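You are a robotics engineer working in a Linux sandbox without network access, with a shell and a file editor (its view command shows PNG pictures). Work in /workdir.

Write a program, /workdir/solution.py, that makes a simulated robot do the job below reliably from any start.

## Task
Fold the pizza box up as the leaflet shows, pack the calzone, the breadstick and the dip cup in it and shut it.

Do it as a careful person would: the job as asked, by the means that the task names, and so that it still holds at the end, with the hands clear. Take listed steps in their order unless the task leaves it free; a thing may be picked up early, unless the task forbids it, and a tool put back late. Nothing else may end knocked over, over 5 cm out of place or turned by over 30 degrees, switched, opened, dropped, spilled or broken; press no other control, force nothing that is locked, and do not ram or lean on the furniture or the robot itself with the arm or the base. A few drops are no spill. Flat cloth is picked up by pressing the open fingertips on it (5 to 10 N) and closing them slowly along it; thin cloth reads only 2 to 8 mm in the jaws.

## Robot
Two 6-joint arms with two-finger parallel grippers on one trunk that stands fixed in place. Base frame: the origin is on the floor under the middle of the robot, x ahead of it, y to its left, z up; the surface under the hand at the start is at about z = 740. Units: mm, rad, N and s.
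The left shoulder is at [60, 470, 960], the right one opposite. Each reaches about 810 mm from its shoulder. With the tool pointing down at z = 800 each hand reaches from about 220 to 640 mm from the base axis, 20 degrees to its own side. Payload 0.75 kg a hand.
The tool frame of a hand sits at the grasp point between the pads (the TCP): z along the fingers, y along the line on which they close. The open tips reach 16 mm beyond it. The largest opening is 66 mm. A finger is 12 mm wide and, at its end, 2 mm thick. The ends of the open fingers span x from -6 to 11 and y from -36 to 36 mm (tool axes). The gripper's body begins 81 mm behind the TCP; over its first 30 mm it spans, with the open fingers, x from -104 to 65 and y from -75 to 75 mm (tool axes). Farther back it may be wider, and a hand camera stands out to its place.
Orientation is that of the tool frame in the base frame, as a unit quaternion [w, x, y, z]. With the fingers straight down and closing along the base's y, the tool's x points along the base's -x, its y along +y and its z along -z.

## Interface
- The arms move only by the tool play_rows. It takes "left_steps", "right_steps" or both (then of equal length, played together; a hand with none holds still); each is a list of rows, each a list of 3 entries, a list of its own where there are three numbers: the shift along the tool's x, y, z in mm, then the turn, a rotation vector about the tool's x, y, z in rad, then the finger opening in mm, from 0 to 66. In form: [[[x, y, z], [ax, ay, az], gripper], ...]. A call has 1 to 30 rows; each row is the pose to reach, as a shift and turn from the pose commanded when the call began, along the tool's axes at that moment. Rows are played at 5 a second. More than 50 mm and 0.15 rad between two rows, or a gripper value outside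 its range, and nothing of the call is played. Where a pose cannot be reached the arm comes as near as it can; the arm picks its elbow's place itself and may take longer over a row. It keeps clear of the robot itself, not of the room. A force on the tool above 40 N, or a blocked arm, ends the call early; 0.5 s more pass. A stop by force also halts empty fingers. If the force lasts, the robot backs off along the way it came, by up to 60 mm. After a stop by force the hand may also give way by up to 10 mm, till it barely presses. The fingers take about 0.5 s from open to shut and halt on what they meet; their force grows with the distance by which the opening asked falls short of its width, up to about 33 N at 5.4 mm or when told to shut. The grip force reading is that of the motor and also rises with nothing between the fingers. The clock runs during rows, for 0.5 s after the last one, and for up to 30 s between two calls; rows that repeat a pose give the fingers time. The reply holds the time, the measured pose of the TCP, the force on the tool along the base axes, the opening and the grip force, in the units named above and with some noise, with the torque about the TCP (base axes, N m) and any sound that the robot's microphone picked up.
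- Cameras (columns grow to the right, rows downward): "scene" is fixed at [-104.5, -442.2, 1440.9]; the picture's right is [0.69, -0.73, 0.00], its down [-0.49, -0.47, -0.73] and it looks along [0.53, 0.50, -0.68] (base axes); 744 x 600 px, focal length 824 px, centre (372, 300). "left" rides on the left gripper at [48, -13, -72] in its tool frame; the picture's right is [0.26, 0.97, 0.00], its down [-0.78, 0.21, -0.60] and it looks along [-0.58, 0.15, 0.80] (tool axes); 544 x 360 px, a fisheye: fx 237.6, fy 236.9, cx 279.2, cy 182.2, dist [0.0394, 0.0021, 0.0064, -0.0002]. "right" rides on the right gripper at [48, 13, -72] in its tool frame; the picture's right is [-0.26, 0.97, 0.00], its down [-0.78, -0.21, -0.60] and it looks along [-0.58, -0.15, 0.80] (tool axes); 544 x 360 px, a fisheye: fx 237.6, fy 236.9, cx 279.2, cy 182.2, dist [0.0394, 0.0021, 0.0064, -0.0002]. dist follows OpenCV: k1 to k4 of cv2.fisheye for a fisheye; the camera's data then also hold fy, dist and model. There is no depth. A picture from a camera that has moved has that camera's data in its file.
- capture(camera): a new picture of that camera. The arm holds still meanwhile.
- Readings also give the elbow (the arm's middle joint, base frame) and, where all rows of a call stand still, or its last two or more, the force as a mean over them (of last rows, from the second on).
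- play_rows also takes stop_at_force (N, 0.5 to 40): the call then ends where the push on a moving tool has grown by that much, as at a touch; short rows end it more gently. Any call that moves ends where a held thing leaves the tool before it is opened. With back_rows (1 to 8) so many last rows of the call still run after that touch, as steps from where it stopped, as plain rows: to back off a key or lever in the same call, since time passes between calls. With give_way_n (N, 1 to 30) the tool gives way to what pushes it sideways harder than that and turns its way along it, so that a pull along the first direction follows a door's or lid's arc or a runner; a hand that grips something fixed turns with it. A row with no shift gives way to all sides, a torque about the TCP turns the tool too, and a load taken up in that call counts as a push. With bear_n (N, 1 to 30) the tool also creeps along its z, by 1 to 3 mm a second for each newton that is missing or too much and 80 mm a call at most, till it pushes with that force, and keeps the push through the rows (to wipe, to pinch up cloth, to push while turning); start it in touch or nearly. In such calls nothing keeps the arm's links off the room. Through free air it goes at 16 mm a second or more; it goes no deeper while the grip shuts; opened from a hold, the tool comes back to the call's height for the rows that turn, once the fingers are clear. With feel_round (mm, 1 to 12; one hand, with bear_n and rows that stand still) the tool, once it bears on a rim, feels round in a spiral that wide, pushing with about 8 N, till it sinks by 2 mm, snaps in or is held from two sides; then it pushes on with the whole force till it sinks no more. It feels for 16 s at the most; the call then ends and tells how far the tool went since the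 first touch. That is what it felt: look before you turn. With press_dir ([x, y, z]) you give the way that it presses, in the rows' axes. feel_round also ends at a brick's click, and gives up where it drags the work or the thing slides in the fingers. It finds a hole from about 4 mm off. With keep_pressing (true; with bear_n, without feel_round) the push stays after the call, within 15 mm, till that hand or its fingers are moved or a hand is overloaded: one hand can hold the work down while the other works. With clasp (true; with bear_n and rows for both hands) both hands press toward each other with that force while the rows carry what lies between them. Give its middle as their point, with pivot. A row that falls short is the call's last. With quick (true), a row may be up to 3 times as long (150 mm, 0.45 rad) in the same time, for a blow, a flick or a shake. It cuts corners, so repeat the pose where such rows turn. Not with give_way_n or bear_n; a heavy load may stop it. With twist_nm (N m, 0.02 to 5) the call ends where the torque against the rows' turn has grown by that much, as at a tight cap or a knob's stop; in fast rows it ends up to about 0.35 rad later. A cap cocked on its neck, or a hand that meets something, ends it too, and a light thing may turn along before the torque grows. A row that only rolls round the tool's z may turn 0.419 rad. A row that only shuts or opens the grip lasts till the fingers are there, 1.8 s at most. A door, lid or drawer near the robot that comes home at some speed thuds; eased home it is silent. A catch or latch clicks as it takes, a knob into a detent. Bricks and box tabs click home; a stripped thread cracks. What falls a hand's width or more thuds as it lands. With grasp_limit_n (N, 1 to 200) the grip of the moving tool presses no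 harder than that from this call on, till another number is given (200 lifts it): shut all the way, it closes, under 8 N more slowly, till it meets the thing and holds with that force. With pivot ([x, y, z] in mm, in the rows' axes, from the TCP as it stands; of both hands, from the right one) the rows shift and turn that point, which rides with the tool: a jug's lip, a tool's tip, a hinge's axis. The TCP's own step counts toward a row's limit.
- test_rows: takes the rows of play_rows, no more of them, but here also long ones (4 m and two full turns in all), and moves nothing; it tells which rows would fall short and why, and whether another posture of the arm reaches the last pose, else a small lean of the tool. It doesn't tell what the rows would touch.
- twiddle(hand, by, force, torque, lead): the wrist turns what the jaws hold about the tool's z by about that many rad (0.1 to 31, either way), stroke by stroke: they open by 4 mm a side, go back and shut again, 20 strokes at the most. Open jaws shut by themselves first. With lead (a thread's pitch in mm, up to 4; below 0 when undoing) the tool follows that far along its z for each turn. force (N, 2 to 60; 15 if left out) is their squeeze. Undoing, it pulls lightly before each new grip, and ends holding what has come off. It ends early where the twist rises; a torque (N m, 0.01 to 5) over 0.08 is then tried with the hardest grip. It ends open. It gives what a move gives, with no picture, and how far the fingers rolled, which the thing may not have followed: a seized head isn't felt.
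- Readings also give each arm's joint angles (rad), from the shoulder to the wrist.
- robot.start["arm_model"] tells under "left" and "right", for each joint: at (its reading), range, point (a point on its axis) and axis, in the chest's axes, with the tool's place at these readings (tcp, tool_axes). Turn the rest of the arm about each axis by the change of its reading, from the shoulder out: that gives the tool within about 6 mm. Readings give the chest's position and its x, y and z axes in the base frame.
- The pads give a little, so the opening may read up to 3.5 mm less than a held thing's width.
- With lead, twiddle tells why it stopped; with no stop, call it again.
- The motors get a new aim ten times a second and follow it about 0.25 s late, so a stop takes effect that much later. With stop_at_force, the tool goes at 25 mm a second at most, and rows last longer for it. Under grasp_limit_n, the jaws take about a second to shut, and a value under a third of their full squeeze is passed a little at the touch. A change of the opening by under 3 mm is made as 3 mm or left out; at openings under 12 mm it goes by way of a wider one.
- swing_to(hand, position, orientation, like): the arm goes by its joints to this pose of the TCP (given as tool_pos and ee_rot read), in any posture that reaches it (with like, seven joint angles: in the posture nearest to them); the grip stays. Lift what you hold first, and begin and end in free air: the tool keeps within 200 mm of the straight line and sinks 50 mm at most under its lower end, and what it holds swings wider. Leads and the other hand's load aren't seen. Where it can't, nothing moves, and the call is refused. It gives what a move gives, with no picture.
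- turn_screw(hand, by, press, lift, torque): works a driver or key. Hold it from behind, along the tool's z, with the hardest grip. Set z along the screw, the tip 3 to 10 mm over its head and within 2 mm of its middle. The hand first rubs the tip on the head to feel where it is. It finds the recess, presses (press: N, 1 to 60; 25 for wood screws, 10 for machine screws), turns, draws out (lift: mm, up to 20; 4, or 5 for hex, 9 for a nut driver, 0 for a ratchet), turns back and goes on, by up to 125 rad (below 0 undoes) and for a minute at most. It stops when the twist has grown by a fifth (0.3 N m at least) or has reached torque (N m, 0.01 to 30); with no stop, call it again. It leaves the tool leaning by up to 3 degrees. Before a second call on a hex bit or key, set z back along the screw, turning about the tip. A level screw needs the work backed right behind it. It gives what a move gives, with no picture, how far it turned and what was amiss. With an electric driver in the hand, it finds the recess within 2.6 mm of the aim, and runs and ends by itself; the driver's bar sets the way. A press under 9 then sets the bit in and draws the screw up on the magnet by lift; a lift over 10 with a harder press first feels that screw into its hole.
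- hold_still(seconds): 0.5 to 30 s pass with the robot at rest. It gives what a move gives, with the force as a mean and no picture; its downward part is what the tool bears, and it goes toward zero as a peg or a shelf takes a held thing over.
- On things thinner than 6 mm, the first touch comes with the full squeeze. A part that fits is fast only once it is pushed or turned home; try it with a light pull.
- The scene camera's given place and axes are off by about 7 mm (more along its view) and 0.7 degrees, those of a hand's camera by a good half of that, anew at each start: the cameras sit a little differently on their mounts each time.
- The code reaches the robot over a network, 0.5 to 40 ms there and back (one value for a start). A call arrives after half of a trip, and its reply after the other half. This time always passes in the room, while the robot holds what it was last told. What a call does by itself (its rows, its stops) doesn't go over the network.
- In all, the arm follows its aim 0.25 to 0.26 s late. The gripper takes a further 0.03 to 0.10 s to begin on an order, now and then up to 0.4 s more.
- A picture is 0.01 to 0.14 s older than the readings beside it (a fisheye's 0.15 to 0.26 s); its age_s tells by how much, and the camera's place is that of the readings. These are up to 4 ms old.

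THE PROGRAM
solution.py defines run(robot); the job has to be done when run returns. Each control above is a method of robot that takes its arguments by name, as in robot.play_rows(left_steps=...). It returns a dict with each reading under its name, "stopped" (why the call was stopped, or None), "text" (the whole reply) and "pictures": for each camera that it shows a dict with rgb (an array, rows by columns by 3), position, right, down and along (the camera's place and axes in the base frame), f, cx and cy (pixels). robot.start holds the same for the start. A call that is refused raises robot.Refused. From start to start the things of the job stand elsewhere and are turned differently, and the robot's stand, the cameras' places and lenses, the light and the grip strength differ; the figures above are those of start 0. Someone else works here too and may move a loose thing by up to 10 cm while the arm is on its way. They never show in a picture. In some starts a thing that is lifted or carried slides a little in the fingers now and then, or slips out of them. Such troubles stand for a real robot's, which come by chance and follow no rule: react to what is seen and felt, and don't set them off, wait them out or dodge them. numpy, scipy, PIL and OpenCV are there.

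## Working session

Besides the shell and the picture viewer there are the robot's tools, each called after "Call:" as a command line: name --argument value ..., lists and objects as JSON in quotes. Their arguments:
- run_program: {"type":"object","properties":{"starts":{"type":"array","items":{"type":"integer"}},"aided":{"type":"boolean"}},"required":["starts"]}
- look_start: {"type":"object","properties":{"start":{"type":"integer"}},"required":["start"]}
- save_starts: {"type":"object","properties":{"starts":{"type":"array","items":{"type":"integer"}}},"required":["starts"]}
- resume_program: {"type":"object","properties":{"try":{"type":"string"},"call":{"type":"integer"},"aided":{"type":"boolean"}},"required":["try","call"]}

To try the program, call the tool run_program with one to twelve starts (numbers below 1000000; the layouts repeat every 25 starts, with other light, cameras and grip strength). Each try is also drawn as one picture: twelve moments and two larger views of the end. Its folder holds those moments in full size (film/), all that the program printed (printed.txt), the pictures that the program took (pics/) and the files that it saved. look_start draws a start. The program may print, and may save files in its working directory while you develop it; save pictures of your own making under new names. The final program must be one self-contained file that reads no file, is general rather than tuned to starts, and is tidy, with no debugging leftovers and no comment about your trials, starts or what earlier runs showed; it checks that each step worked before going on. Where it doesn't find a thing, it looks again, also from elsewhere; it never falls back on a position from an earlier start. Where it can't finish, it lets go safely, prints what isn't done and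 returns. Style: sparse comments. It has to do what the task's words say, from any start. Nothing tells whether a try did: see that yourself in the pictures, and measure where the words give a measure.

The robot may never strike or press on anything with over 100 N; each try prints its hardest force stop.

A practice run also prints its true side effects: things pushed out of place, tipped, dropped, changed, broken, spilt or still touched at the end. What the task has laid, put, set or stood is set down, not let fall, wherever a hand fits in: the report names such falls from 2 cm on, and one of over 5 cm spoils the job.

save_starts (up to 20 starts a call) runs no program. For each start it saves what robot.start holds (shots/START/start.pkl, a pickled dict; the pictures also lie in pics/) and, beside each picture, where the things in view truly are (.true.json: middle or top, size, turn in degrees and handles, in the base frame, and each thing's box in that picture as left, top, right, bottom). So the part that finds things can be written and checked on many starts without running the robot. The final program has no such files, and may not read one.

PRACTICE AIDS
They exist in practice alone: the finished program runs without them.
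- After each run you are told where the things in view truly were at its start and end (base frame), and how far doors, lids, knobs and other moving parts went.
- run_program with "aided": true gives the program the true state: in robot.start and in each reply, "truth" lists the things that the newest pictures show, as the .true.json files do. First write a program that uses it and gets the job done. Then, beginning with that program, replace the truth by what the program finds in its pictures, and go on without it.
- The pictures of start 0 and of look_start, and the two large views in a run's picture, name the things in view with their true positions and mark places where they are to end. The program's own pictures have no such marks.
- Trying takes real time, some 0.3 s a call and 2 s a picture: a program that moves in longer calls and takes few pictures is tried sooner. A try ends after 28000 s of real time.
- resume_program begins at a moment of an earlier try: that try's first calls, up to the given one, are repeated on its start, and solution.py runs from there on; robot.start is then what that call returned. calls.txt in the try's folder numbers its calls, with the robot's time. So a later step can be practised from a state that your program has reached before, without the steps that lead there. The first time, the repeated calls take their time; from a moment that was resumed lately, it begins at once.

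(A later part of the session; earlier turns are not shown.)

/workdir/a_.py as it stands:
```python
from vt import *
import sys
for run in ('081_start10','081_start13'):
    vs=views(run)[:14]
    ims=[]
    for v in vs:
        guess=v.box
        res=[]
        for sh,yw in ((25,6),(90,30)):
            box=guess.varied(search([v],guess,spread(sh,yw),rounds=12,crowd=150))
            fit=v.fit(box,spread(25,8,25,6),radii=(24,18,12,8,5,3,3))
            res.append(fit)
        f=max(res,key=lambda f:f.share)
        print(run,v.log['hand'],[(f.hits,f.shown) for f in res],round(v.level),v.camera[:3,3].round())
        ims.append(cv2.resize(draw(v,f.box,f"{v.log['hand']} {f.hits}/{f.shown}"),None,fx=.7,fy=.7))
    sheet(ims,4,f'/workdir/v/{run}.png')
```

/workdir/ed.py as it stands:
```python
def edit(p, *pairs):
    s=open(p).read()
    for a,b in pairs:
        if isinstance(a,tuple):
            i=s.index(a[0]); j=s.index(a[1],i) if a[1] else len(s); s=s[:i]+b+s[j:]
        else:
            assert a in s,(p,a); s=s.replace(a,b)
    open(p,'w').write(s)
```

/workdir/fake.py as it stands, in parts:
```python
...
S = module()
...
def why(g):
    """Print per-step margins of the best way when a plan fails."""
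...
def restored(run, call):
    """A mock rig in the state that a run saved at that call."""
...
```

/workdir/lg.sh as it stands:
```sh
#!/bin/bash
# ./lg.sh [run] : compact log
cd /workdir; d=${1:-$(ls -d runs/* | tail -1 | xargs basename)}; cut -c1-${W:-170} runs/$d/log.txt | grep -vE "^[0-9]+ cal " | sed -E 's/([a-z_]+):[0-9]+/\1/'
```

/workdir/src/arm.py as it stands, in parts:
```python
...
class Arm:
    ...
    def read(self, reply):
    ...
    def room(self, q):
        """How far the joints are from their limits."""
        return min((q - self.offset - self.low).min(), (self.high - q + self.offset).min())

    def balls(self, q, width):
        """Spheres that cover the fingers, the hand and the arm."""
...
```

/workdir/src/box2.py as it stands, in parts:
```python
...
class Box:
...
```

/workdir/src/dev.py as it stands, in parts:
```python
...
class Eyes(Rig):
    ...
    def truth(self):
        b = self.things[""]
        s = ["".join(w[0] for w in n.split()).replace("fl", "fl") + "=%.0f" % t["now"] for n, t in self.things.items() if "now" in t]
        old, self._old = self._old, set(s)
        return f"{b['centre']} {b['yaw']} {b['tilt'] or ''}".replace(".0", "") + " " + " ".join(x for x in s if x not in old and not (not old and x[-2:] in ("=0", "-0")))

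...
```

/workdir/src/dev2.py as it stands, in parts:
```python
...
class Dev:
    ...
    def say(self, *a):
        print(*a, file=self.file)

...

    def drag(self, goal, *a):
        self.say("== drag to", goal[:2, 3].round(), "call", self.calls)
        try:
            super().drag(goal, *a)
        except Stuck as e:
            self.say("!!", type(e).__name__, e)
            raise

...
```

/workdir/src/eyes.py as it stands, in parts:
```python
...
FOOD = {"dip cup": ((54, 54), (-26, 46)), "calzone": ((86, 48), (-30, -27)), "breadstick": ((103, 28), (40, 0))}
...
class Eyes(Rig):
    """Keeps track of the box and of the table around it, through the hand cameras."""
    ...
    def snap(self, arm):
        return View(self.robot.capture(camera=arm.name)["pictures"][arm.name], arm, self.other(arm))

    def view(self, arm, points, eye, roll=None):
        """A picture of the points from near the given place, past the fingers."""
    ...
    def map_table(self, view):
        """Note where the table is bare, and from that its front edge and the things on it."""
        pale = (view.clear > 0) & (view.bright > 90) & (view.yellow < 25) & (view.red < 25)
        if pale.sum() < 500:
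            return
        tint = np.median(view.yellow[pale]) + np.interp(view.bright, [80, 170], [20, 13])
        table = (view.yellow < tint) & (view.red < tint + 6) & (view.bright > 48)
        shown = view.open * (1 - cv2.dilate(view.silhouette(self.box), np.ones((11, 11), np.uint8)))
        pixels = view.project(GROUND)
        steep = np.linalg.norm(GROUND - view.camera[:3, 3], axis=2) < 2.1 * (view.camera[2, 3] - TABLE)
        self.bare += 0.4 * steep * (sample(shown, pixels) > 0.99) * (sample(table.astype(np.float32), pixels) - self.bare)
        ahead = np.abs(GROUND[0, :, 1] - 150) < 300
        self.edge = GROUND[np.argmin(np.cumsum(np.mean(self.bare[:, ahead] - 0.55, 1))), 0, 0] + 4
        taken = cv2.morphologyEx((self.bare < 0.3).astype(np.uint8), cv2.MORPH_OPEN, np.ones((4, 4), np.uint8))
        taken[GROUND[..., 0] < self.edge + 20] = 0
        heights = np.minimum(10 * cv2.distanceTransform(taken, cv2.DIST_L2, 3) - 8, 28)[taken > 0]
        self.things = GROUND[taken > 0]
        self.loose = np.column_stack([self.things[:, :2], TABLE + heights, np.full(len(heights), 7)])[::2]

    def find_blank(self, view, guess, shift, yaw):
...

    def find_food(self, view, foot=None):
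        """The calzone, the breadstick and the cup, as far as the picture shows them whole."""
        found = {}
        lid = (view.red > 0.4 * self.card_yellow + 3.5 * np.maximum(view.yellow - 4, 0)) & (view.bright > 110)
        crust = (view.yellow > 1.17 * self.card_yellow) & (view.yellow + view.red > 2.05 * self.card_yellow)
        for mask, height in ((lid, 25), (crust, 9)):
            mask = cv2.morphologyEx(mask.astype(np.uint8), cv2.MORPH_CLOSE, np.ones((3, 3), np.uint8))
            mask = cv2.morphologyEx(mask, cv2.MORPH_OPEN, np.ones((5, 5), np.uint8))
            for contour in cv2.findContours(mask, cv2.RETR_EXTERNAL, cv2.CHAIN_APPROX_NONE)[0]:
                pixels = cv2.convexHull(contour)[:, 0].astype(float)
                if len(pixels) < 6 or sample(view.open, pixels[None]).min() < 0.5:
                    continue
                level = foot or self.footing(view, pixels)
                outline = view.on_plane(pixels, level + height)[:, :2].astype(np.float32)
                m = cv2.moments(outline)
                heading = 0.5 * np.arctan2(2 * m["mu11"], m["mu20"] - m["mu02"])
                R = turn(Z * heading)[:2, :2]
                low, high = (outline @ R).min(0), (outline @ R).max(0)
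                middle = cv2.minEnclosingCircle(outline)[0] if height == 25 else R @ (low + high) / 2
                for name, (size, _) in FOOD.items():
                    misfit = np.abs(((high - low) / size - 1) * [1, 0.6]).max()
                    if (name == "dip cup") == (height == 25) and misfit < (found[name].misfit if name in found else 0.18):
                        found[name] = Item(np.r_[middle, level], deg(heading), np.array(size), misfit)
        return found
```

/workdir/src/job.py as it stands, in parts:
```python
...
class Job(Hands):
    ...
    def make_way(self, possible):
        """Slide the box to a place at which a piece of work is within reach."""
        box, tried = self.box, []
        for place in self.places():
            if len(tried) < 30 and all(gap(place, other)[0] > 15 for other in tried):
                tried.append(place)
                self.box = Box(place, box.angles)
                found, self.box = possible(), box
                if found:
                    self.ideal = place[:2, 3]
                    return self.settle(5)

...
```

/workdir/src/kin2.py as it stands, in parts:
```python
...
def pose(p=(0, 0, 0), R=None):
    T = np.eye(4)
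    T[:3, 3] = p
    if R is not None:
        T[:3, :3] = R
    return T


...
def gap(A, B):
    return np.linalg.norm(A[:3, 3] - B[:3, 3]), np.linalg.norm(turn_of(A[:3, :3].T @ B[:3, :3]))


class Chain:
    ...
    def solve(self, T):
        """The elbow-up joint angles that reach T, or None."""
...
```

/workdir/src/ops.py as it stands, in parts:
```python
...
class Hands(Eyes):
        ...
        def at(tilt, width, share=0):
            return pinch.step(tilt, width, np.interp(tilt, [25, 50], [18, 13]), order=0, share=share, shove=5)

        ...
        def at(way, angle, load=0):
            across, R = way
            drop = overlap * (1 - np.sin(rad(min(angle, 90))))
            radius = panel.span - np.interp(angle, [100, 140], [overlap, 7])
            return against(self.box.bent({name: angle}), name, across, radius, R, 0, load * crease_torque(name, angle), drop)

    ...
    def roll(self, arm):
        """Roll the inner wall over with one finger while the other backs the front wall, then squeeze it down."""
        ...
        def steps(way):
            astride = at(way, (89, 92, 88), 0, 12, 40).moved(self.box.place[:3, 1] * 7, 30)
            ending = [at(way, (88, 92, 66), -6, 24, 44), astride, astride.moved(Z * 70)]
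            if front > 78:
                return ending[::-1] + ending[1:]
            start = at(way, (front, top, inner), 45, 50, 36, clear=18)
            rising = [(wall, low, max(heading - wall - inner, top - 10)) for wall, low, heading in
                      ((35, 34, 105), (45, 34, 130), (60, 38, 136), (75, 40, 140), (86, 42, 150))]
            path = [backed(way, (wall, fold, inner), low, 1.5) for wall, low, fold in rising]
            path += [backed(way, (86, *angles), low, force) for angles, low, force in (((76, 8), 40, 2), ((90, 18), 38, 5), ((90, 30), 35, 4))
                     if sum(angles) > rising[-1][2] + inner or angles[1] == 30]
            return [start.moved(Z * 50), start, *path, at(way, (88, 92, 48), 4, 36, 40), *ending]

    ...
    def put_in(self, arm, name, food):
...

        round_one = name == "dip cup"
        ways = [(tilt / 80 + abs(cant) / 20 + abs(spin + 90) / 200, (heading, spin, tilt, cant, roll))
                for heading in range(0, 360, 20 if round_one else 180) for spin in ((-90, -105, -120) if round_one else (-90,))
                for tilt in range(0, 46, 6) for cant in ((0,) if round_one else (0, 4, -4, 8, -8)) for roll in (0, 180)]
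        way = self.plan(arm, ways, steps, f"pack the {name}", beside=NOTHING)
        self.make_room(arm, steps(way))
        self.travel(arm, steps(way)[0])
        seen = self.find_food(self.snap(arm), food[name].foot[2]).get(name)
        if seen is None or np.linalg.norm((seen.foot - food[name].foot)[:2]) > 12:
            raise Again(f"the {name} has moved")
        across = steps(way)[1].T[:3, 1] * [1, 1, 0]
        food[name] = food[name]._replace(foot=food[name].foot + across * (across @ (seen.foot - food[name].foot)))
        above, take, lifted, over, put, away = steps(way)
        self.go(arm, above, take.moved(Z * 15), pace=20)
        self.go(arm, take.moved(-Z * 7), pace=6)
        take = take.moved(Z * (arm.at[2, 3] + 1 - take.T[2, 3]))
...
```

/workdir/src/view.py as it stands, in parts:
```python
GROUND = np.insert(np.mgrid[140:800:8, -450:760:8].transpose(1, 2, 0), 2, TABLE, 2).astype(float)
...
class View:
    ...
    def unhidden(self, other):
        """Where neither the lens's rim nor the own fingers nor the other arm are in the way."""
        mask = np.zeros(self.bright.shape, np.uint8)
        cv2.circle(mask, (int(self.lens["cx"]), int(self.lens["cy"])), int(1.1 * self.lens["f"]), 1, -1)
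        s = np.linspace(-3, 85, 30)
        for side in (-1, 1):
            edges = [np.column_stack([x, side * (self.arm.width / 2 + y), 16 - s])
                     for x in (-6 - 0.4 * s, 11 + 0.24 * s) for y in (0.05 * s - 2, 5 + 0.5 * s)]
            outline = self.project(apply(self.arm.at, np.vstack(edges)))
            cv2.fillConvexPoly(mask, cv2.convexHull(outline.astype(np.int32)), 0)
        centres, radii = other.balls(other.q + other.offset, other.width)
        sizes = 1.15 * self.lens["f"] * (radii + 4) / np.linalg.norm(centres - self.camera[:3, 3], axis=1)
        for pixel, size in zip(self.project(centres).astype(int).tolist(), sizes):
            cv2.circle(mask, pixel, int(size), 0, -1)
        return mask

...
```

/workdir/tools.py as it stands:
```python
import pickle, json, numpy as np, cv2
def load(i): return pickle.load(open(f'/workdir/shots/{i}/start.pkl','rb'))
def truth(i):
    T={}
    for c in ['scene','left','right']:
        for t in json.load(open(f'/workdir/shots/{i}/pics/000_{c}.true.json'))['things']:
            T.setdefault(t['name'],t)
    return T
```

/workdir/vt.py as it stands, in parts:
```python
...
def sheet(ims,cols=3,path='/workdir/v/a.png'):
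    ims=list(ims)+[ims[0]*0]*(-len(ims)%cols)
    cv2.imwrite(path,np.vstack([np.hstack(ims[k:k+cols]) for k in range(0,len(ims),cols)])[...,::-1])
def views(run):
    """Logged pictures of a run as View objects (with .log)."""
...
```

```bash
cd /workdir && sed -i 's/mask = np.zeros(self.bright.shape, np.uint8)/mask = np.zeros(self.lens["rgb"].shape[:2], np.uint8)/' src/view.py && python3 a_.py | grep right; grep -h " cal " runs/08[01]_*/log.txt | awk '{print $7}' | sort -n | tail -5
cat > food_t.py <<'E'
import sys
from vt import *
exec(open("/workdir/src/eyes.py").read())
import pickle
def test(run, pics=False):
    vs=views(run)
    e=Eyes.__new__(Eyes); e.card_yellow=np.median([v.level for v in vs[:14] if v.log['hand']=='right']); print(run,'card_yellow %.0f'%e.card_yellow,end=' | ')
    for v in vs:
        if not v.log['where'].startswith(('seek_food','put_in')): continue
        e.box=v.box; T=v.log['T']
        f=e.find_food(v)
        print(v.log['where'][0]+':',*[f"{n[0]}{np.linalg.norm((it.foot-[*T[n]['centre'][:2],0])[:2]):.0f}/{it.misfit*100:.0f}" for n,it in f.items() if n in T],end='  ')
    print()
for r in sys.argv[1:]: test(r)
E
python3 food_t.py 081_start1 081_start2 081_start5 081_start7 081_start11 081_start24 081_start16 080_start4 080_start14 080_start15 080_start22
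```

```text
081_start10 right [(np.int64(106), np.int64(106)), (np.int64(106), np.int64(106))] 56 [ 349.  -67. 1090.]
081_start10 right [(np.int64(109), np.int64(113)), (np.int64(109), np.int64(113))] 51 [ 442. -175.  987.]
081_start10 right [(np.int64(83), np.int64(88)), (np.int64(83), np.int64(88))] 50 [ 435.   43. 1031.]
081_start10 right [(np.int64(84), np.int64(94)), (np.int64(84), np.int64(94))] 52 [240.  54. 962.]
081_start10 right [(np.int64(101), np.int64(110)), (np.int64(102), np.int64(110))] 51 [ 230.  -79. 1062.]
081_start10 right [(np.int64(126), np.int64(141)), (np.int64(126), np.int64(141))] 50 [ 292. -186.  979.]
081_start10 right [(np.int64(81), np.int64(85)), (np.int64(82), np.int64(86))] 52 [366. -31. 931.]
081_start13 right [(np.int64(82), np.int64(84)), (np.int64(84), np.int64(84))] 50 [ 351. -108. 1091.]
081_start13 right [(np.int64(71), np.int64(77)), (np.int64(71), np.int64(77))] 50 [ 442. -220.  990.]
081_start13 right [(np.int64(70), np.int64(70)), (np.int64(69), np.int64(70))] 51 [ 440.   -0. 1040.]
081_start13 right [(np.int64(104), np.int64(104)), (np.int64(104), np.int64(104))] 52 [239.   9. 969.]
081_start13 right [(np.int64(134), np.int64(134)), (np.int64(134), np.int64(134))] 53 [ 230. -130. 1072.]
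081_start13 right [(np.int64(113), np.int64(116)), (np.int64(113), np.int64(116))] 47 [ 291. -241.  984.]
081_start13 right [(np.int64(86), np.int64(87)), (np.int64(86), np.int64(87))] 50 [371. -80. 940.]
4.9
4.9
5.0
5.1
5.6
081_start1 card_yellow 55 | s: d1/1 c1/5 b1/2  p: d2/3  s: d2/6 b0/5  p: c2/5  s: d3/6 c8/13  s: b1/2  p: b1/2  s: d3/6 c7/15  s: d2/1 c6/15 b3/4  
081_start2 card_yellow 57 | s: d5/1 c5/5 b4/2  p: d5/3  s: d3/10  s: c5/5 b4/3  p: d3/4 c4/6  s: d3/9 c5/10  s: b4/2  p: b5/3  s: d3/13 c5/7  s: b5/2  p: b5/2  s: d3/6 c5/12  s: d3/3 c3/9 b5/2  
081_start5 card_yellow 55 | s:  s: d3/3  s: c5/6 b9/10  p: d4/7 b2/10  s: b5/2 c6/2  s: d1/11  p: c9/4  s: c0/4  s: b5/2  s: d2/9 c2/5  p: b5/3  s: c2/7 b3/6  s: d0/8 c2/7  
081_start7 card_yellow 54 | s: d4/3 b3/2 c3/2  p: d3/7  s: d7/8  s: b4/3 c3/3  p: d18/7 c7/5  s: d6/8 b6/4 c6/4  p: b4/1  s: d6/6 c6/7  s: d5/1 c7/6 b5/4  
081_start11 card_yellow 48 | s: d4/1 c2/4 b3/2  p: d7/2  s: d2/2  s: c2/3 b3/7  p: c5/3  s: d2/4 b2/9 c2/7  p: b3/3  s: d1/2 c0/4  s: d3/1 c2/5 b1/3  
081_start24 card_yellow 54 | s: d7/2 c6/4 b5/1  p: d7/8  s: d4/17  s: c6/3 b6/5  p: d599/6 c6/3  s: d4/17 c7/8  s: b6/1  p: b7/3  s: d3/17 c7/11  s: d3/1 c7/12 b5/3  
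081_start16 card_yellow 54 | s:  s: b4/6 c7/3  s:  s:  s: d7/6  p:  s: d7/8  s: d9/13 b4/2 c5/5  p:  s: d8/8  s: d7/15 b4/4 c5/3  p:  s: d7/8  s: d6/15 b4/3 c5/4  p:  s: d9/8  s: d5/15 b4/3 c5/4  p:  s: d7/8  s: d6/15 b4/4 c5/4  p:  s: d7/8  s: d5/15 b4/2 c5/4  p:  s: d8/8  s: d6/15 b4/5 c5/3  p:  s: d7/8  s: d5/15 b4/3 c5/4  
080_start4 card_yellow 50 | s: d6/5 c5/3 b6/2  p: b7/9  s: d5/4 c4/2 b6/2  p: d7/9 b6/14  s: d3/2  s: c5/1  s: b5/4 c3/3  p: c5/1  s: d3/2 c1/7  s: b6/4  p: b4/5  s: d5/2 c4/4  s: d2/4 c2/7 b2/3  s: d3/1 c2/4 b2/7  
080_start14 card_yellow 58 | s: d5/3 c6/3 b5/3  p: d6/4 c553/16  s: d7/3  s: c3/3 b3/8  p: c7/4  s: d7/7  s: c4/4  s: c7/6 b5/3  p: c7/6  s: d8/2 c8/8  s: b5/4  p: b5/4  s: d8/2 c8/8  s: d6/4 c7/6 b6/4  
080_start15 card_yellow 50 | s: d7/0 c7/5 b6/3  p: d5/3 b13/12  s: d3/2 c8/3  s: b6/3 c6/6  p: b6/8 c2/6  s: d4/3 c9/2  s: b6/2 c6/6  p: b6/10 c3/5  s: d4/4 c9/4  s: b7/2 c7/6  p: b9/9 c3/5  s: d4/3 c9/4  s: b5/4 c4/4  p: c3/5  s: d4/4 c7/6  s: b6/2  p: b9/2  s: d4/3 c7/7  s: d4/11 c7/9 b6/4  
080_start22 card_yellow 55 | s: d9/2 c8/4 b8/4  p: d5/5  s: d9/2 c9/1 b11/14  p: d8/9 b392/6 c6/4  s: d8/2 b9/18 c362/16  s: d6/3 b7/16  s:  s: d9/12 c11/11  s: d6/2 b597/5  s: c10/13  s: d8/2 b11/14  s: c8/8  s: d6/1  s: d12/17 c10/12  s: b9/2  p: b8/3  s: d8/2 b8/4  s: d10/17 c8/10 b7/4  
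```

```bash
cd /workdir && cat > a_.py <<'E'
from vt import *
vs=[v for v in views('081_start16') if v.log['where'].startswith(('seek_food','put_in'))]
sheet([v.lens['rgb'] for v in vs[4:10]])
for v in vs[4:7]: print(v.log['where'],{n:v.log['T'][n] for n in ('dip cup',)})
E
python3 a_.py; ./lg.sh 081_start16 | grep -n "dip=" | cut -c1-200 | head; ./lg.sh 081_start16 | grep -n "ser=" | cut -c1-250 | head
```

```text
seek_food:1693 {'dip cup': {'name': 'dip cup', 'centre': [371.0, -40.0, 760.0], 'size': [54.0, 54.0, 25.0], 'yaw': 99.0, 'tilt': 26, 'foot_top_z': [736.0, 784.0]}}
put_in:1442 {'dip cup': {'name': 'dip cup', 'centre': [371.0, -40.0, 760.0], 'size': [54.0, 54.0, 25.0], 'yaw': 99.0, 'tilt': 26, 'foot_top_z': [736.0, 784.0]}}
seek_food:1693 {'dip cup': {'name': 'dip cup', 'centre': [371.0, -40.0, 760.0], 'size': [54.0, 54.0, 25.0], 'yaw': 99.0, 'tilt': 26, 'foot_top_z': [736.0, 784.0]}}
172:  265 raise_front R e[6,6,14] F[-7,-7,19] w0.0/24 dip=[378,-107,762,113,0]
173:  266 raise_front L e[0,1,-1] F[0,0,-7] w1.8/33 @=369,212,3 tilt7 ns=83 dip=[379,-106,762,113,0]
174:  267 raise_front R e[13,-1,15] F[-5,-9,17] w0.0/24 @=369,212,3 tilt8 dip=[384,-85,762,114,0]
175:  268 raise_front L e[0,2,-1] F[0,0,19] w1.8/33 R e[-1,-1,0] F[8,7,-7] w0.0/24 @=369,212,3 ns=90 dip=[376,-86,762,114,0]
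185:  282 raise_front R e[2,1,4] F[-7,-7,10] w0.0/23 dip=[377,-82,764,114,4]
187:  284 raise_front R e[13,-7,4] F[-7,-12,11] w0.0/23 @=369,216,3 tilt8 ba=-1 dip=[385,-62,764,113,5]
188:  285 raise_front L e[0,2,-1] F[1,1,19] w2.0/30 R e[3,-4,-3] F[8,8,-8] w0.0/24 @=369,212,1 tilt1 fr=10 to=5 in=5 ba=0 ns=91 dip=[384,-62,762,113,0]
196:  295 crease_top R e[0,0,0] F[-7,-7,4] w0.0/24 dip=[384,-48,762,114,0]
198:  299 hold L e[-1,0,1] F[-4,4,4] w5.0/0 dip=[385,-47,762,114,0]
199:  300 hold L e[-1,0,-3] F[1,-2,20] w2.8/0 @=369,216,2 fr=0 to=30 in=14 nfe=84 dip=[385,-46,762,115,0]
```

View /workdir/v/a.png

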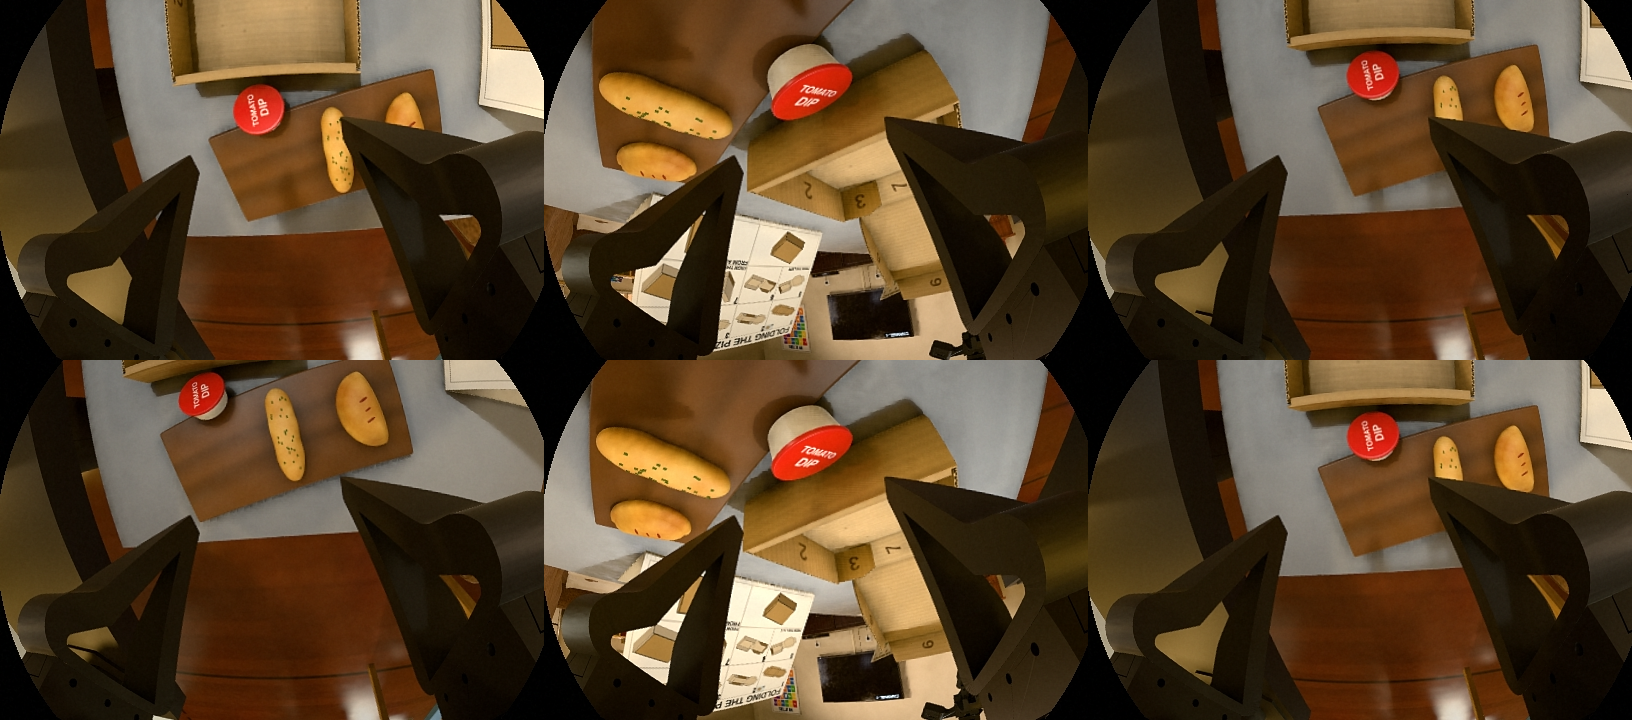

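```bash
cd /workdir && ./lg.sh 081_start16 | sed -n 160,176p | cut -c1-200; head -3 runs/081_start16/log.txt | cut -c1-300; cat > a_.py <<'E'
from fake import *
import cv2
f=open('runs/081_start16/states.pkl','rb'); L=[]
while True:
    try: L.append(pickle.load(f))
    except EOFError: break
print([s['calls'] for s in L])
s=[s for s in L if s['calls']<265][-1]
print({n:(t['centre'],t['size'],t['yaw']) for n,t in s['T'].items() if n in('dip cup','serving board','calzone','breadstick')})
im=cv2.resize(np.clip(s['bare']*255,0,255).astype(np.uint8),None,fx=6,fy=6,interpolation=cv2.INTER_NEAREST); im=cv2.cvtColor(im,cv2.COLOR_GRAY2BGR)
def px(p): return int((p[1]+450)/8*6+3),int((p[0]-140)/8*6+3)
for b in s['loose']: cv2.circle(im,px(b),2,(0,int((b[2]-740)*9),255),-1)
for n in ('dip cup','calzone','breadstick'): cv2.circle(im,px(s['T'][n]['centre']),20,(0,255,0),1)
cv2.imwrite('v/a.png',im)
E
python3 a_.py
```

```text
  249 turn_ear L e[-1,1,0] F[2,-1,4] w26.2/0 
  250 take_card L e[-1,0,-1] F[-1,0,2] w2.0/20 fr=0 fs=89 ffe=-33
  252 turn_ear L e[0,0,0] F[-7,6,1] w2.0/18 @=370,212,3 tilt1 fr=-3 to=1 in=1 fs=90 ffe=87
  253 turn_ear L e[-1,0,-1] F[2,-1,-5] w16.0/0 @=370,212,3 fr=-2 to=0 ffe=84
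257 inspect l 260/260 s1 d=[-2,5] 1 ffe=84/84
###### 3 the front wall call 257
== fold the front call 257 t 802
  258 let_go R e[0,1,0] F[7,9,-4] w6.2/0 fr=-1
260 glance l 39/40 s0 d=[-2,7] 1 
  261 take_wall L e[0,1,0] F[0,-1,3] w24.0/0 
  262 take_card L e[0,1,-1] F[-1,1,3] w1.8/33 fr=0 ns=90
264 glance r 59/63 s0 d=[-4,5] 1 
  265 raise_front R e[6,6,14] F[-7,-7,19] w0.0/24 dip=[378,-107,762,113,0]
  266 raise_front L e[0,1,-1] F[0,0,-7] w1.8/33 @=369,212,3 tilt7 ns=83 dip=[379,-106,762,113,0]
  267 raise_front R e[13,-1,15] F[-5,-9,17] w0.0/24 @=369,212,3 tilt8 dip=[384,-85,762,114,0]
  268 raise_front L e[0,2,-1] F[0,0,19] w1.8/33 R e[-1,-1,0] F[8,7,-7] w0.0/24 @=369,212,3 ns=90 dip=[376,-86,762,114,0]
  269 raise_front R e[-5,3,0] F[-10,-16,1] w0.0/24 
###### 0 finding the box call 0
5 cal l 114 1 misfit 0.0 d=[-13,-4] -3 
7 cal l 91 2 misfit 0.4 d=[-7,-2] -1 
[37, 82, 121, 138, 160, 180, 194, 194, 211, 223, 240, 257, 257, 275, 292, 292, 317, 332, 366, 375, 375, 395, 429, 461, 494, 510, 528, 537, 537, 551, 567, 588, 597, 606, 615, 624, 633, 642, 651]
{'calzone': ([535.0, -70.0, 761.0], [86.0, 48.0, 21.0], 112.0), 'breadstick': ([453.0, -92.0, 760.0], [103.0, 28.0, 20.0], 99.0), 'dip cup': ([375.0, -112.0, 762.0], [54.0, 54.0, 25.0], 115.0), 'serving board': ([453.0, -92.0, 745.0], [125.0, 280.0, 10.0], 105.0)}
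```

View /workdir/v/a.png

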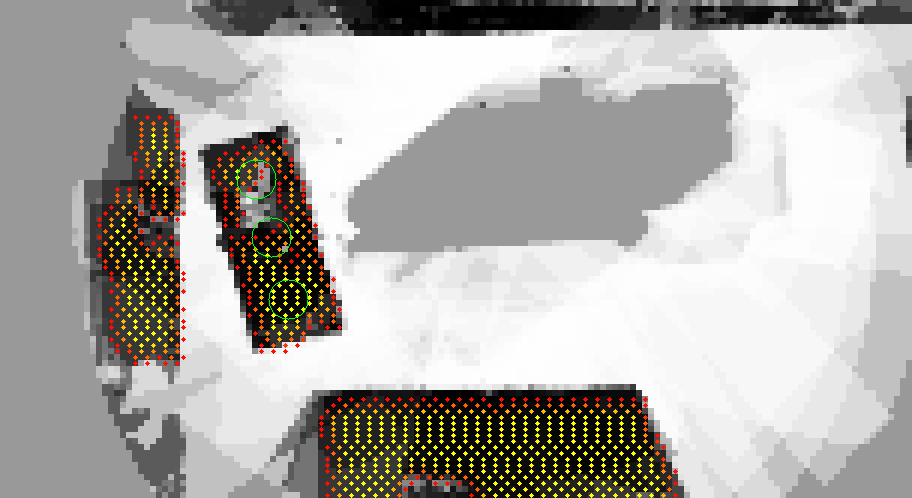

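```bash
cd /workdir && python3 - <<'E'
from ed import edit
edit('src/eyes.py',
("""        taken[GROUND[..., 0] < self.edge + 20] = 0
""","""        taken[GROUND[..., 0] < self.edge + 20] = 0
        for contour in cv2.findContours(cv2.morphologyEx(taken, cv2.MORPH_CLOSE, np.ones((5, 5), np.uint8)),
                                        cv2.RETR_EXTERNAL, cv2.CHAIN_APPROX_NONE)[0]:
            cv2.fillPoly(taken, [contour], 1)
"""),
("    def find_food(self, view, foot=None):","    def find_food(self, view, foot=None, tolerance=0.18):"),
("""                for name, (size, _) in FOOD.items():
                    misfit""","""                if np.linalg.norm(middle - view.camera[:2, 3]) > 300 or middle[0] < self.edge or middle[1] < -420:
                    continue
                for name, (size, _) in FOOD.items():
                    misfit"""),
("else 0.18):","else tolerance):"))
edit('src/ops.py',("self.find_food(self.snap(arm), food[name].foot[2]).get(name)","self.find_food(self.snap(arm), food[name].foot[2], 0.4 if round_one else 0.18).get(name)"))
E
sed -i 's/e=Eyes.__new__(Eyes);/e=Eyes.__new__(Eyes); e.edge=250;/' food_t.py; python3 food_t.py 081_start24 080_start22 080_start14
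cat > a_.py <<'E'
from fake import *
for run,call in (("081_start3",265),("081_start8",339),("081_start12",249)):
    g=restored(run,call); why(g); print(run,g.box.place[:2,3].round(),round(g.box.yaw),{n:round(g.box.angles[n]) for n in S.DOUBLE_WALL},g.edge)
    try: g.roll(g.right)
    except S.Stuck as e: print(e)
E
python3 a_.py
```

```text
081_start24 card_yellow 54 | s: d7/2 c6/4 b5/1  p: d7/8  s: d4/17  s: c6/3 b6/5  p: c6/3  s: d4/17 c7/8  s: b6/1  p: b7/3  s: d3/17 c7/11  s: d3/1 c7/12 b5/3  
080_start22 card_yellow 55 | s: d9/2 c8/4 b8/4  p: d5/5  s: d9/2  p: c6/4  s: d8/2  s: d6/3  s:  s: d9/12 c11/11  s: d6/2  s: c10/13  s: d8/2  s: c8/8  s: d6/1  s: d12/17 c10/12  s: b9/2  p: b8/3  s: d8/2 b8/4  s: d10/17 c8/10 b7/4  
080_start14 card_yellow 58 | s: d5/3 c6/3 b5/3  p: d6/4  s: d7/3  s: c3/3 b3/8  p: c7/4  s: d7/7  s: c4/4  s: c7/6 b5/3  p: c7/6  s: d8/2 c8/8  s: b5/4  p: b5/4  s: d8/2 c8/8  s: d6/4 c7/6 b6/4  
081_start3 [383. 102.] 0 {'front': 12, 'top': 53, 'inner': 0} 280.0
   roll the inner wall over -0.2 [0, 8, 1, 55] [(1, 0.43, -3)]
   roll the inner wall over -0.2 [0, 8, 1, 50] [(1, 0.43, -3)]
   roll the inner wall over -0.2 [0, 8, 1, 45] [(1, 0.43, -3)]
the right arm finds no way to roll the inner wall over
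081_start8 [386. 103.] 0 {'front': 13, 'top': 43, 'inner': 6} 184.0
   roll the inner wall over -1.07 [-15, 0, -1, 55] [(1, 0.4, -16), (2, 0.49, -6), (6, -0.13, 58), (11, -0.05, 35)]
   roll the inner wall over -1.07 [-15, 0, -1, 50] [(1, 0.4, -16), (6, -0.13, 58), (11, -0.05, 35)]
   roll the inner wall over -1.07 [-15, 0, -1, 45] [(1, 0.4, -16), (6, -0.13, 58), (11, -0.05, 35)]
the right arm finds no way to roll the inner wall over
081_start12 [384. 103.] 0 {'front': 12, 'top': 48, 'inner': 2} 232.0
   roll the inner wall over -0.4 [0, 8, 1, 50] [(1, 0.39, -6), (2, 0.4, -2)]
   roll the inner wall over -0.4 [0, 8, 1, 45] [(1, 0.39, -6)]
   roll the inner wall over -0.4 [0, 16, 1, 50] [(1, 0.39, -6), (2, 0.4, -2)]
the right arm finds no way to roll the inner wall over
```

```bash
cd /workdir && cat > a_.py <<'E'
from fake import *
from scipy.spatial.distance import cdist
for run,call in (("081_start3",265),("081_start8",339),("081_start12",249)):
    g=restored(run,call); print(run,{n:(t['centre'],t['yaw']) for n,t in g.truth.items() if n in('dip cup','serving board','calzone','breadstick')})
    def plan(arm,ways,steps_of,what,touch=(),beside=None):
        for i,s in enumerate(steps_of((0,8,1,55))):
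            q=arm.chain.solve(s.T); c,r=arm.balls(q,s.width)
            d=cdist(c,g.loose[:,:3])-r[:,None]-g.loose[:,3]-4; k=np.unravel_index(d.argmin(),d.shape)
            print(i,s.T[:3,3].round(),'tilt',round(np.degrees(np.arccos(-s.T[2,2]))),'w',round(s.width),'room',round(arm.room(q),2),'loose',round(d.min()),k[0],g.loose[k[1]].round(),'table',round((c[10:,2]-r[10:]).min()-748))
        raise S.Stuck
    g.plan=plan
    try: g.roll(g.right)
    except S.Stuck as e: pass
E
python3 a_.py
```

```text
081_start3 {'calzone': ([356.0, -176.0, 761.0], -87.0), 'breadstick': ([441.0, -181.0, 760.0], -100.0), 'dip cup': ([521.0, -187.0, 762.0], -84.0), 'serving board': ([441.0, -181.0, 745.0], -94.0)}
0 [ 387. -105.  825.] tilt 45 w 50 room 0.49 loose 38 2 [ 364. -170.  768.    7.] table 82
1 [ 387. -105.  775.] tilt 45 w 50 room 0.46 loose -3 3 [ 380. -170.  759.    7.] table 32
2 [387. -54. 795.] tilt 55 w 66 room 0.53 loose 9 10 [ 364. -170.  768.    7.] table 33
3 [387. -30. 797.] tilt 55 w 60 room 0.5 loose 19 10 [ 364. -170.  768.    7.] table 35
4 [386. -14. 804.] tilt 55 w 54 room 0.49 loose 31 10 [ 404. -130.  751.    7.] table 42
5 [386.   0. 810.] tilt 52 w 52 room 0.45 loose 43 10 [ 404. -130.  751.    7.] table 53
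6 [386.  14. 812.] tilt 40 w 51 room 0.41 loose 72 10 [ 404. -130.  751.    7.] table 77
7 [385.  20. 807.] tilt 27 w 49 room 0.46 loose 93 10 [ 340. -138.  765.    7.] table 95
8 [384.  25. 799.] tilt 12 w 46 room 0.34 loose 108 1 [ 356. -114.  742.    7.] table 102
9 [384.  25. 794.] tilt 9 w 43 room 0.27 loose 109 1 [ 356. -114.  742.    7.] table 98
10 [384.  26. 779.] tilt 9 w 36 room 0.24 loose 106 2 [ 356. -114.  742.    7.] table 84
11 [384.  26. 771.] tilt 10 w 24 room 0.04 loose 112 1 [ 356. -114.  742.    7.] table 75
12 [384.  21. 769.] tilt 8 w 30 room 0.18 loose 102 2 [ 356. -114.  742.    7.] table 73
13 [384.  21. 839.] tilt 8 w 30 room 0.28 loose 135 0 [ 356. -114.  742.    7.] table 143
081_start8 {'calzone': ([303.0, -161.0, 761.0], -88.0), 'breadstick': ([388.0, -168.0, 760.0], -101.0), 'dip cup': ([468.0, -175.0, 762.0], -85.0), 'serving board': ([388.0, -168.0, 745.0], -95.0)}
0 [ 389. -107.  824.] tilt 45 w 50 room 0.47 loose 22 0 [ 372. -138.  768.    7.] table 81
1 [ 389. -107.  774.] tilt 45 w 50 room 0.45 loose -17 3 [ 388. -162.  768.    7.] table 31
2 [389. -55. 795.] tilt 55 w 66 room 0.53 loose -1 4 [ 380. -146.  768.    7.] table 33
3 [389. -30. 797.] tilt 55 w 60 room 0.5 loose 6 10 [ 380. -146.  768.    7.] table 35
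4 [389. -15. 804.] tilt 55 w 55 room 0.48 loose 16 10 [ 372. -138.  768.    7.] table 42
5 [389.   0. 810.] tilt 53 w 52 room 0.44 loose 30 10 [ 372. -138.  768.    7.] table 51
6 [389.  14. 812.] tilt 41 w 51 room 0.39 loose 59 10 [ 372. -138.  768.    7.] table 76
7 [388.  20. 807.] tilt 27 w 49 room 0.47 loose 85 10 [ 372. -138.  768.    7.] table 95
8 [387.  25. 799.] tilt 12 w 46 room 0.34 loose 106 1 [ 388. -114.  742.    7.] table 102
9 [387.  25. 794.] tilt 9 w 43 room 0.27 loose 107 1 [ 388. -114.  742.    7.] table 98
10 [387.  26. 779.] tilt 9 w 36 room 0.24 loose 104 2 [ 380. -114.  742.    7.] table 84
11 [386.  26. 771.] tilt 10 w 24 room 0.04 loose 110 1 [ 388. -114.  742.    7.] table 75
12 [387.  21. 769.] tilt 8 w 30 room 0.18 loose 100 2 [ 380. -114.  742.    7.] table 73
13 [387.  21. 839.] tilt 8 w 30 room 0.28 loose 133 0 [ 388. -114.  742.    7.] table 143
081_start12 {'calzone': ([531.0, -136.0, 761.0], 95.0), 'breadstick': ([446.0, -133.0, 760.0], 82.0), 'dip cup': ([364.0, -131.0, 762.0], 99.0), 'serving board': ([446.0, -133.0, 745.0], 88.0)}
0 [ 387. -106.  824.] tilt 45 w 50 room 0.44 loose 32 0 [380. -98. 761.   7.] table 81
1 [ 387. -106.  774.] tilt 45 w 50 room 0.42 loose -6 3 [ 372. -170.  768.    7.] table 31
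2 [387. -54. 795.] tilt 55 w 66 room 0.5 loose -7 2 [388. -98. 759.   7.] table 33
3 [387. -30. 797.] tilt 55 w 60 room 0.47 loose 3 3 [380. -98. 761.   7.] table 35
4 [387. -14. 804.] tilt 55 w 55 room 0.45 loose 15 4 [380. -98. 761.   7.] table 42
5 [387.   0. 810.] tilt 53 w 52 room 0.4 loose 28 4 [372. -90. 761.   7.] table 52
6 [387.  14. 812.] tilt 41 w 51 room 0.36 loose 50 4 [372. -90. 761.   7.] table 77
7 [386.  20. 807.] tilt 27 w 49 room 0.45 loose 63 3 [372. -90. 761.   7.] table 95
8 [384.  25. 799.] tilt 12 w 46 room 0.34 loose 72 0 [372. -74. 742.   7.] table 102
9 [384.  25. 794.] tilt 9 w 43 room 0.27 loose 72 0 [372. -74. 742.   7.] table 98
10 [384.  26. 779.] tilt 9 w 36 room 0.24 loose 69 0 [372. -74. 742.   7.] table 84
11 [384.  26. 771.] tilt 10 w 24 room 0.05 loose 72 0 [372. -74. 742.   7.] table 75
12 [384.  21. 769.] tilt 8 w 30 room 0.19 loose 64 1 [372. -74. 742.   7.] table 73
13 [384.  21. 839.] tilt 8 w 30 room 0.28 loose 103 0 [380. -82. 751.   7.] table 143
```

```bash
cd /workdir && cat > a_.py <<'E'
from fake import *
np.set_printoptions(precision=2,suppress=True,linewidth=200)
g=restored("081_start8",339); print(g.right.low,g.right.high,g.right.offset)
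def plan(arm,ways,steps_of,what,touch=(),beside=None):
    global W,SO; W,SO=ways,steps_of
    raise S.Stuck
g.plan=plan
try: g.roll(g.right)
except S.Stuck: pass
arm=g.right
for w in ((0,0,1,55),(0,8,1,55),(0,16,1,55)):
  for i,s in enumerate(SO(w)):
    if i in(6,8,10,11,12): print(w,i,arm.chain.solve(s.T))
ang=g.box.angles
for x in (320,350,385,410):
    row=[]
    for y in (100,120,140,160,180,200,215):
        g.box=S.Box(S.pose([x,y,740]),ang); ok=[]
        for lean in (0,8,16,22,28):
            for ac in (0,-30):
                qs=[arm.chain.solve(s.T) for s in SO((ac,lean,1,55))]
                if all(q is not None and arm.room(q)>.03 for q in qs): ok.append((lean,ac))
        row.append(str(ok[0]) if ok else '-')
    print(x,row)
E
python3 a_.py
```

```text
[-3.05 -1.82  0.3  -3.05  0.2  -3.05] [3.05 1.22 2.6  3.05 2.1  3.05] [ 0.01  0.01 -0.01 -0.06 -0.01  0.04]
(0, 0, 1, 55) 6 [0.82 0.73 1.5  0.97 0.58 0.06]
(0, 0, 1, 55) 8 [0.95 0.96 0.9  0.11 1.14 0.91]
(0, 0, 1, 55) 10 [0.97 1.07 0.74 0.04 1.27 0.96]
(0, 0, 1, 55) 11 None
(0, 0, 1, 55) 12 [0.98 1.14 0.63 0.   1.36 0.98]
(0, 8, 1, 55) 6 [0.82 0.73 1.5  0.97 0.58 0.06]
(0, 8, 1, 55) 8 [ 1.    0.89  1.05 -0.03  0.99  1.02]
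(0, 8, 1, 55) 10 [ 1.02  0.99  0.91 -0.09  1.11  1.05]
(0, 8, 1, 55) 11 [ 1.05  1.19  0.54 -0.17  1.43  1.06]
(0, 8, 1, 55) 12 [ 1.02  1.05  0.84 -0.13  1.19  1.06]
(0, 16, 1, 55) 6 [0.82 0.73 1.5  0.97 0.58 0.06]
(0, 16, 1, 55) 8 [ 1.04  0.84  1.16 -0.21  0.86  1.18]
(0, 16, 1, 55) 10 [ 1.06  0.94  1.04 -0.25  0.98  1.19]
(0, 16, 1, 55) 11 [ 1.09  1.09  0.76 -0.31  1.26  1.16]
(0, 16, 1, 55) 12 [ 1.07  0.99  0.98 -0.28  1.06  1.19]
320 ['(0, 0)', '(0, 0)', '(8, -30)', '(22, -30)', '-', '-', '-']
350 ['(0, 0)', '(0, -30)', '(16, -30)', '-', '-', '-', '-']
385 ['(0, -30)', '(8, -30)', '(22, -30)', '-', '-', '-', '-']
410 ['(8, -30)', '(16, -30)', '-', '-', '-', '-', '-']
```

```bash
cd /workdir && python3 - <<'E'
from ed import edit
edit('src/ops.py',("start = at(way, (front, top, inner), 45, 50, 36, clear=18)","start = at(way, (front, top, inner), way[3] - 10, 50, 36, clear=18)"))
edit('src/job.py',("if len(tried) < 30 and all(gap(place, other)[0] > 15 for other in tried):","if all(gap(place, other)[0] > 18 for other in tried):"))
edit('src/dev2.py',("    def drag(self, goal, *a):","""    def plan(self, arm, ways, steps_of, what, *a, **k):
        way = super().plan(arm, ways, steps_of, what, *a, **k)
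        self.say("  plan", what, [w for w in (way if isinstance(way, tuple) else [way]) if np.ndim(w) < 2])
        return way

    def drag(self, goal, *a):"""))
E
cat > a_.py <<'E'
from fake import *
import time
for run,call in (("081_start3",265),("081_start8",339),("081_start12",249)):
    g=restored(run,call); print(run); t=time.time()
    try: g.roll(g.right)
    except S.NoWay as e:
        print(e); g.make_way(e.possible); print(g.ideal,time.time()-t); g.roll(g.right)
E
python3 a_.py; cat bites.py; python3 bites.py 081 | cut -c1-150 | head -120
```

```text
081_start3
   r roll the inner wall over: merit 0.08 tilt 40 [0, 8, 1, 50]
   l hold the box: merit 1.00 tilt 44 [(0, 60)]
081_start8
the right arm finds no way to roll the inner wall over
   l grip the near side: merit 1.00 tilt 0 [-10, 0, 1]
[415. 115.] 6.313293218612671
   r roll the inner wall over: merit 0.12 tilt 35 [-15, 22, 1, 45]
   l hold the box: merit 0.77 tilt 32 [(0, 20)]
081_start12
   r roll the inner wall over: merit 0.05 tilt 35 [0, 8, 1, 45]
   l hold the box: merit 1.00 tilt 44 [(0, 60)]
import re,sys,glob
for d in sorted(glob.glob(f'/workdir/runs/{sys.argv[1]}_start*')):
    out=[];what=None
    for l in open(d+'/log.txt'):
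        if l.startswith('== '):
            if out: print(d.split('start')[-1].rjust(2),what,' '.join(out))
            out=[];what=''.join(w[0] for w in l.split(' call')[0].split()[3:])
        m=re.match(r'\s+\d+ (bite|level):(\d+) L e\[(.*?)\] F\[(.*?)\] w([\d.]+)/(-?\d+)(.*)',l)
        if 'STOP bite' in l: out.append('STOP')
        if m and m[1]=='bite':
            a=re.search(r'\b(ns|fs|nw|fw|fl)=(-?\d+)',m[7]); F=m[4].split(',')
            ln=int(m[2]); first=min(ln,globals().get('first',9999))
            if ln==first: out.append(f"| w{float(m[5]):.0f}"+(f"a{a[2]}" if a else ''))
            elif ln-first<=8: out.append(f"w{float(m[5]):.0f}F{F[2]}"+(f"a{a[2]}" if a else ''))
    if out: print(d.split('start')[-1].rjust(2),what,' '.join(out))
 1 ns | w57
 1 ns | w57 | w45 w44F23
 1 fs | w57
 1 fs | w58
 1 fs | w58
 1 fs | w58 | w49
 1 fs | w58 | w46 w45F17
 1 nw | w50
 1 nw | w48 | w37 w37F24 | w31a42 w15F12a66
 1 fw | w51
 1 fw | w51 | w40a7 | w39 w38F18a23 | w34 w21F23a56
 1 f | w48a1 | w37a0
 1 f | w47 | w38a25 w37F13 | w29a45 w10F20a73
11 ns | w56 | w48a4 | w45a16 w45F22
11 fs | w58
11 fs | w59 | w48a7 | w45 w44F18
11 nw | w48 | w41 | w36 w36F16 | w31a41 w18F12a60
11 nw | w33 w17F4a67
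11 fw | w51
11 fw | w51 | w41 | w36 w36F17 | w36 w27F25a47
11 f | w48 | w42 | w36 w36F17 | w29a44 w14F17a68
12 ns | w56 | w50 | w43a29 w42F19
12 fs | w59
12 fs | w58 | w45 w45F16
16 ns | w58 | w50 | w44a28 w42F22
16 fs | w57
16 fs | w57 | w45a25 w43F16
16 nw | w50
16 nw | w50 | w38 | w38 w36F20 | w29a44 w15F10a66
16 fw | w54 | w42 | w36 w35F18a31 | w36 w26F24a50
16 f | w47a1 | w41 | w37 w36F14 | w30a43 w2F19a86
 2 ns | w58 | w52 | w43a28 w42F20
 2 fs | w56
 2 fs | w57 | w49a11 | w43a29 w35F21a42
 2 nw | w50 | w44 | w35 w35F20a31 | w29a44 w14F10a67
 2 fw | w51
 2 fw | w49 | w37 w36F17a28 | w34a36 w24F23a53
 2 f | w49 | w38a4 | w39 w38F16 | w32a39 w16F18a65
 2 f | w32
24 ns | w56
24 ns | w58 | w45a5 | w46a14 w46F22
24 fs | w59
24 fs | w58
24 fs | w59 | w45 w45F18a25
24 nw | w48
24 nw | w50 | w30
24 nw | w47a10 | w37 w36F20a28 | w35 w20F11a58
24 fw | w52
24 fw | w50
24 fw | w50
24 fw | w50
24 fw | w50
24 fw | w50 | w38 w38F18a24 | w36 w26F24a50 STOP
24 f | w49 | w41 | w38 w37F20 | w27a47 w15F19a66 STOP
 3 ns | w56 | w50 | w43 w42F22
 3 fs | w58a37
 3 fs | w57 | w44 w44F18
 5 ns | w57
 5 ns | w56 | w45a6 | w45a22 w45F19a23
 5 fs | w57
 5 fs | w58 | w45 w43F16a25
 5 nw | w50 | w38a5 | w38 w37F18a25 | w35 w34F14 | w33 w17F10a64
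 5 fw | w51a55
 5 fw | w51 | w38 w38F18 | w33 w26F25a50
 5 f | w50 | w38a3 | w39 w39F13a21 | w36 w36F22 | w33a39 w16F15a65
 7 ns | w57 | w49 | w43 w42F22
 7 fs | w58
 7 fs | w59
 7 fs | w57 | w45 w45F18
 7 nw | w48 | w41 | w36 w35F21a31 | w30a42 w3F10a85
 7 fw | w50
 7 fw | w51 | w37 w37F20a29 | w35 w22F27a55
 7 f | w49 | w42 | w36 w35F13 | w32a40 w4F18a82
 8 ns | w56 | w43
 8 ns | w57a8 | w45 w44F20
 8 fs | w58
 8 fs | w58 | w46a4
 8 fs | w57a35 | w44a27 w43F16
```

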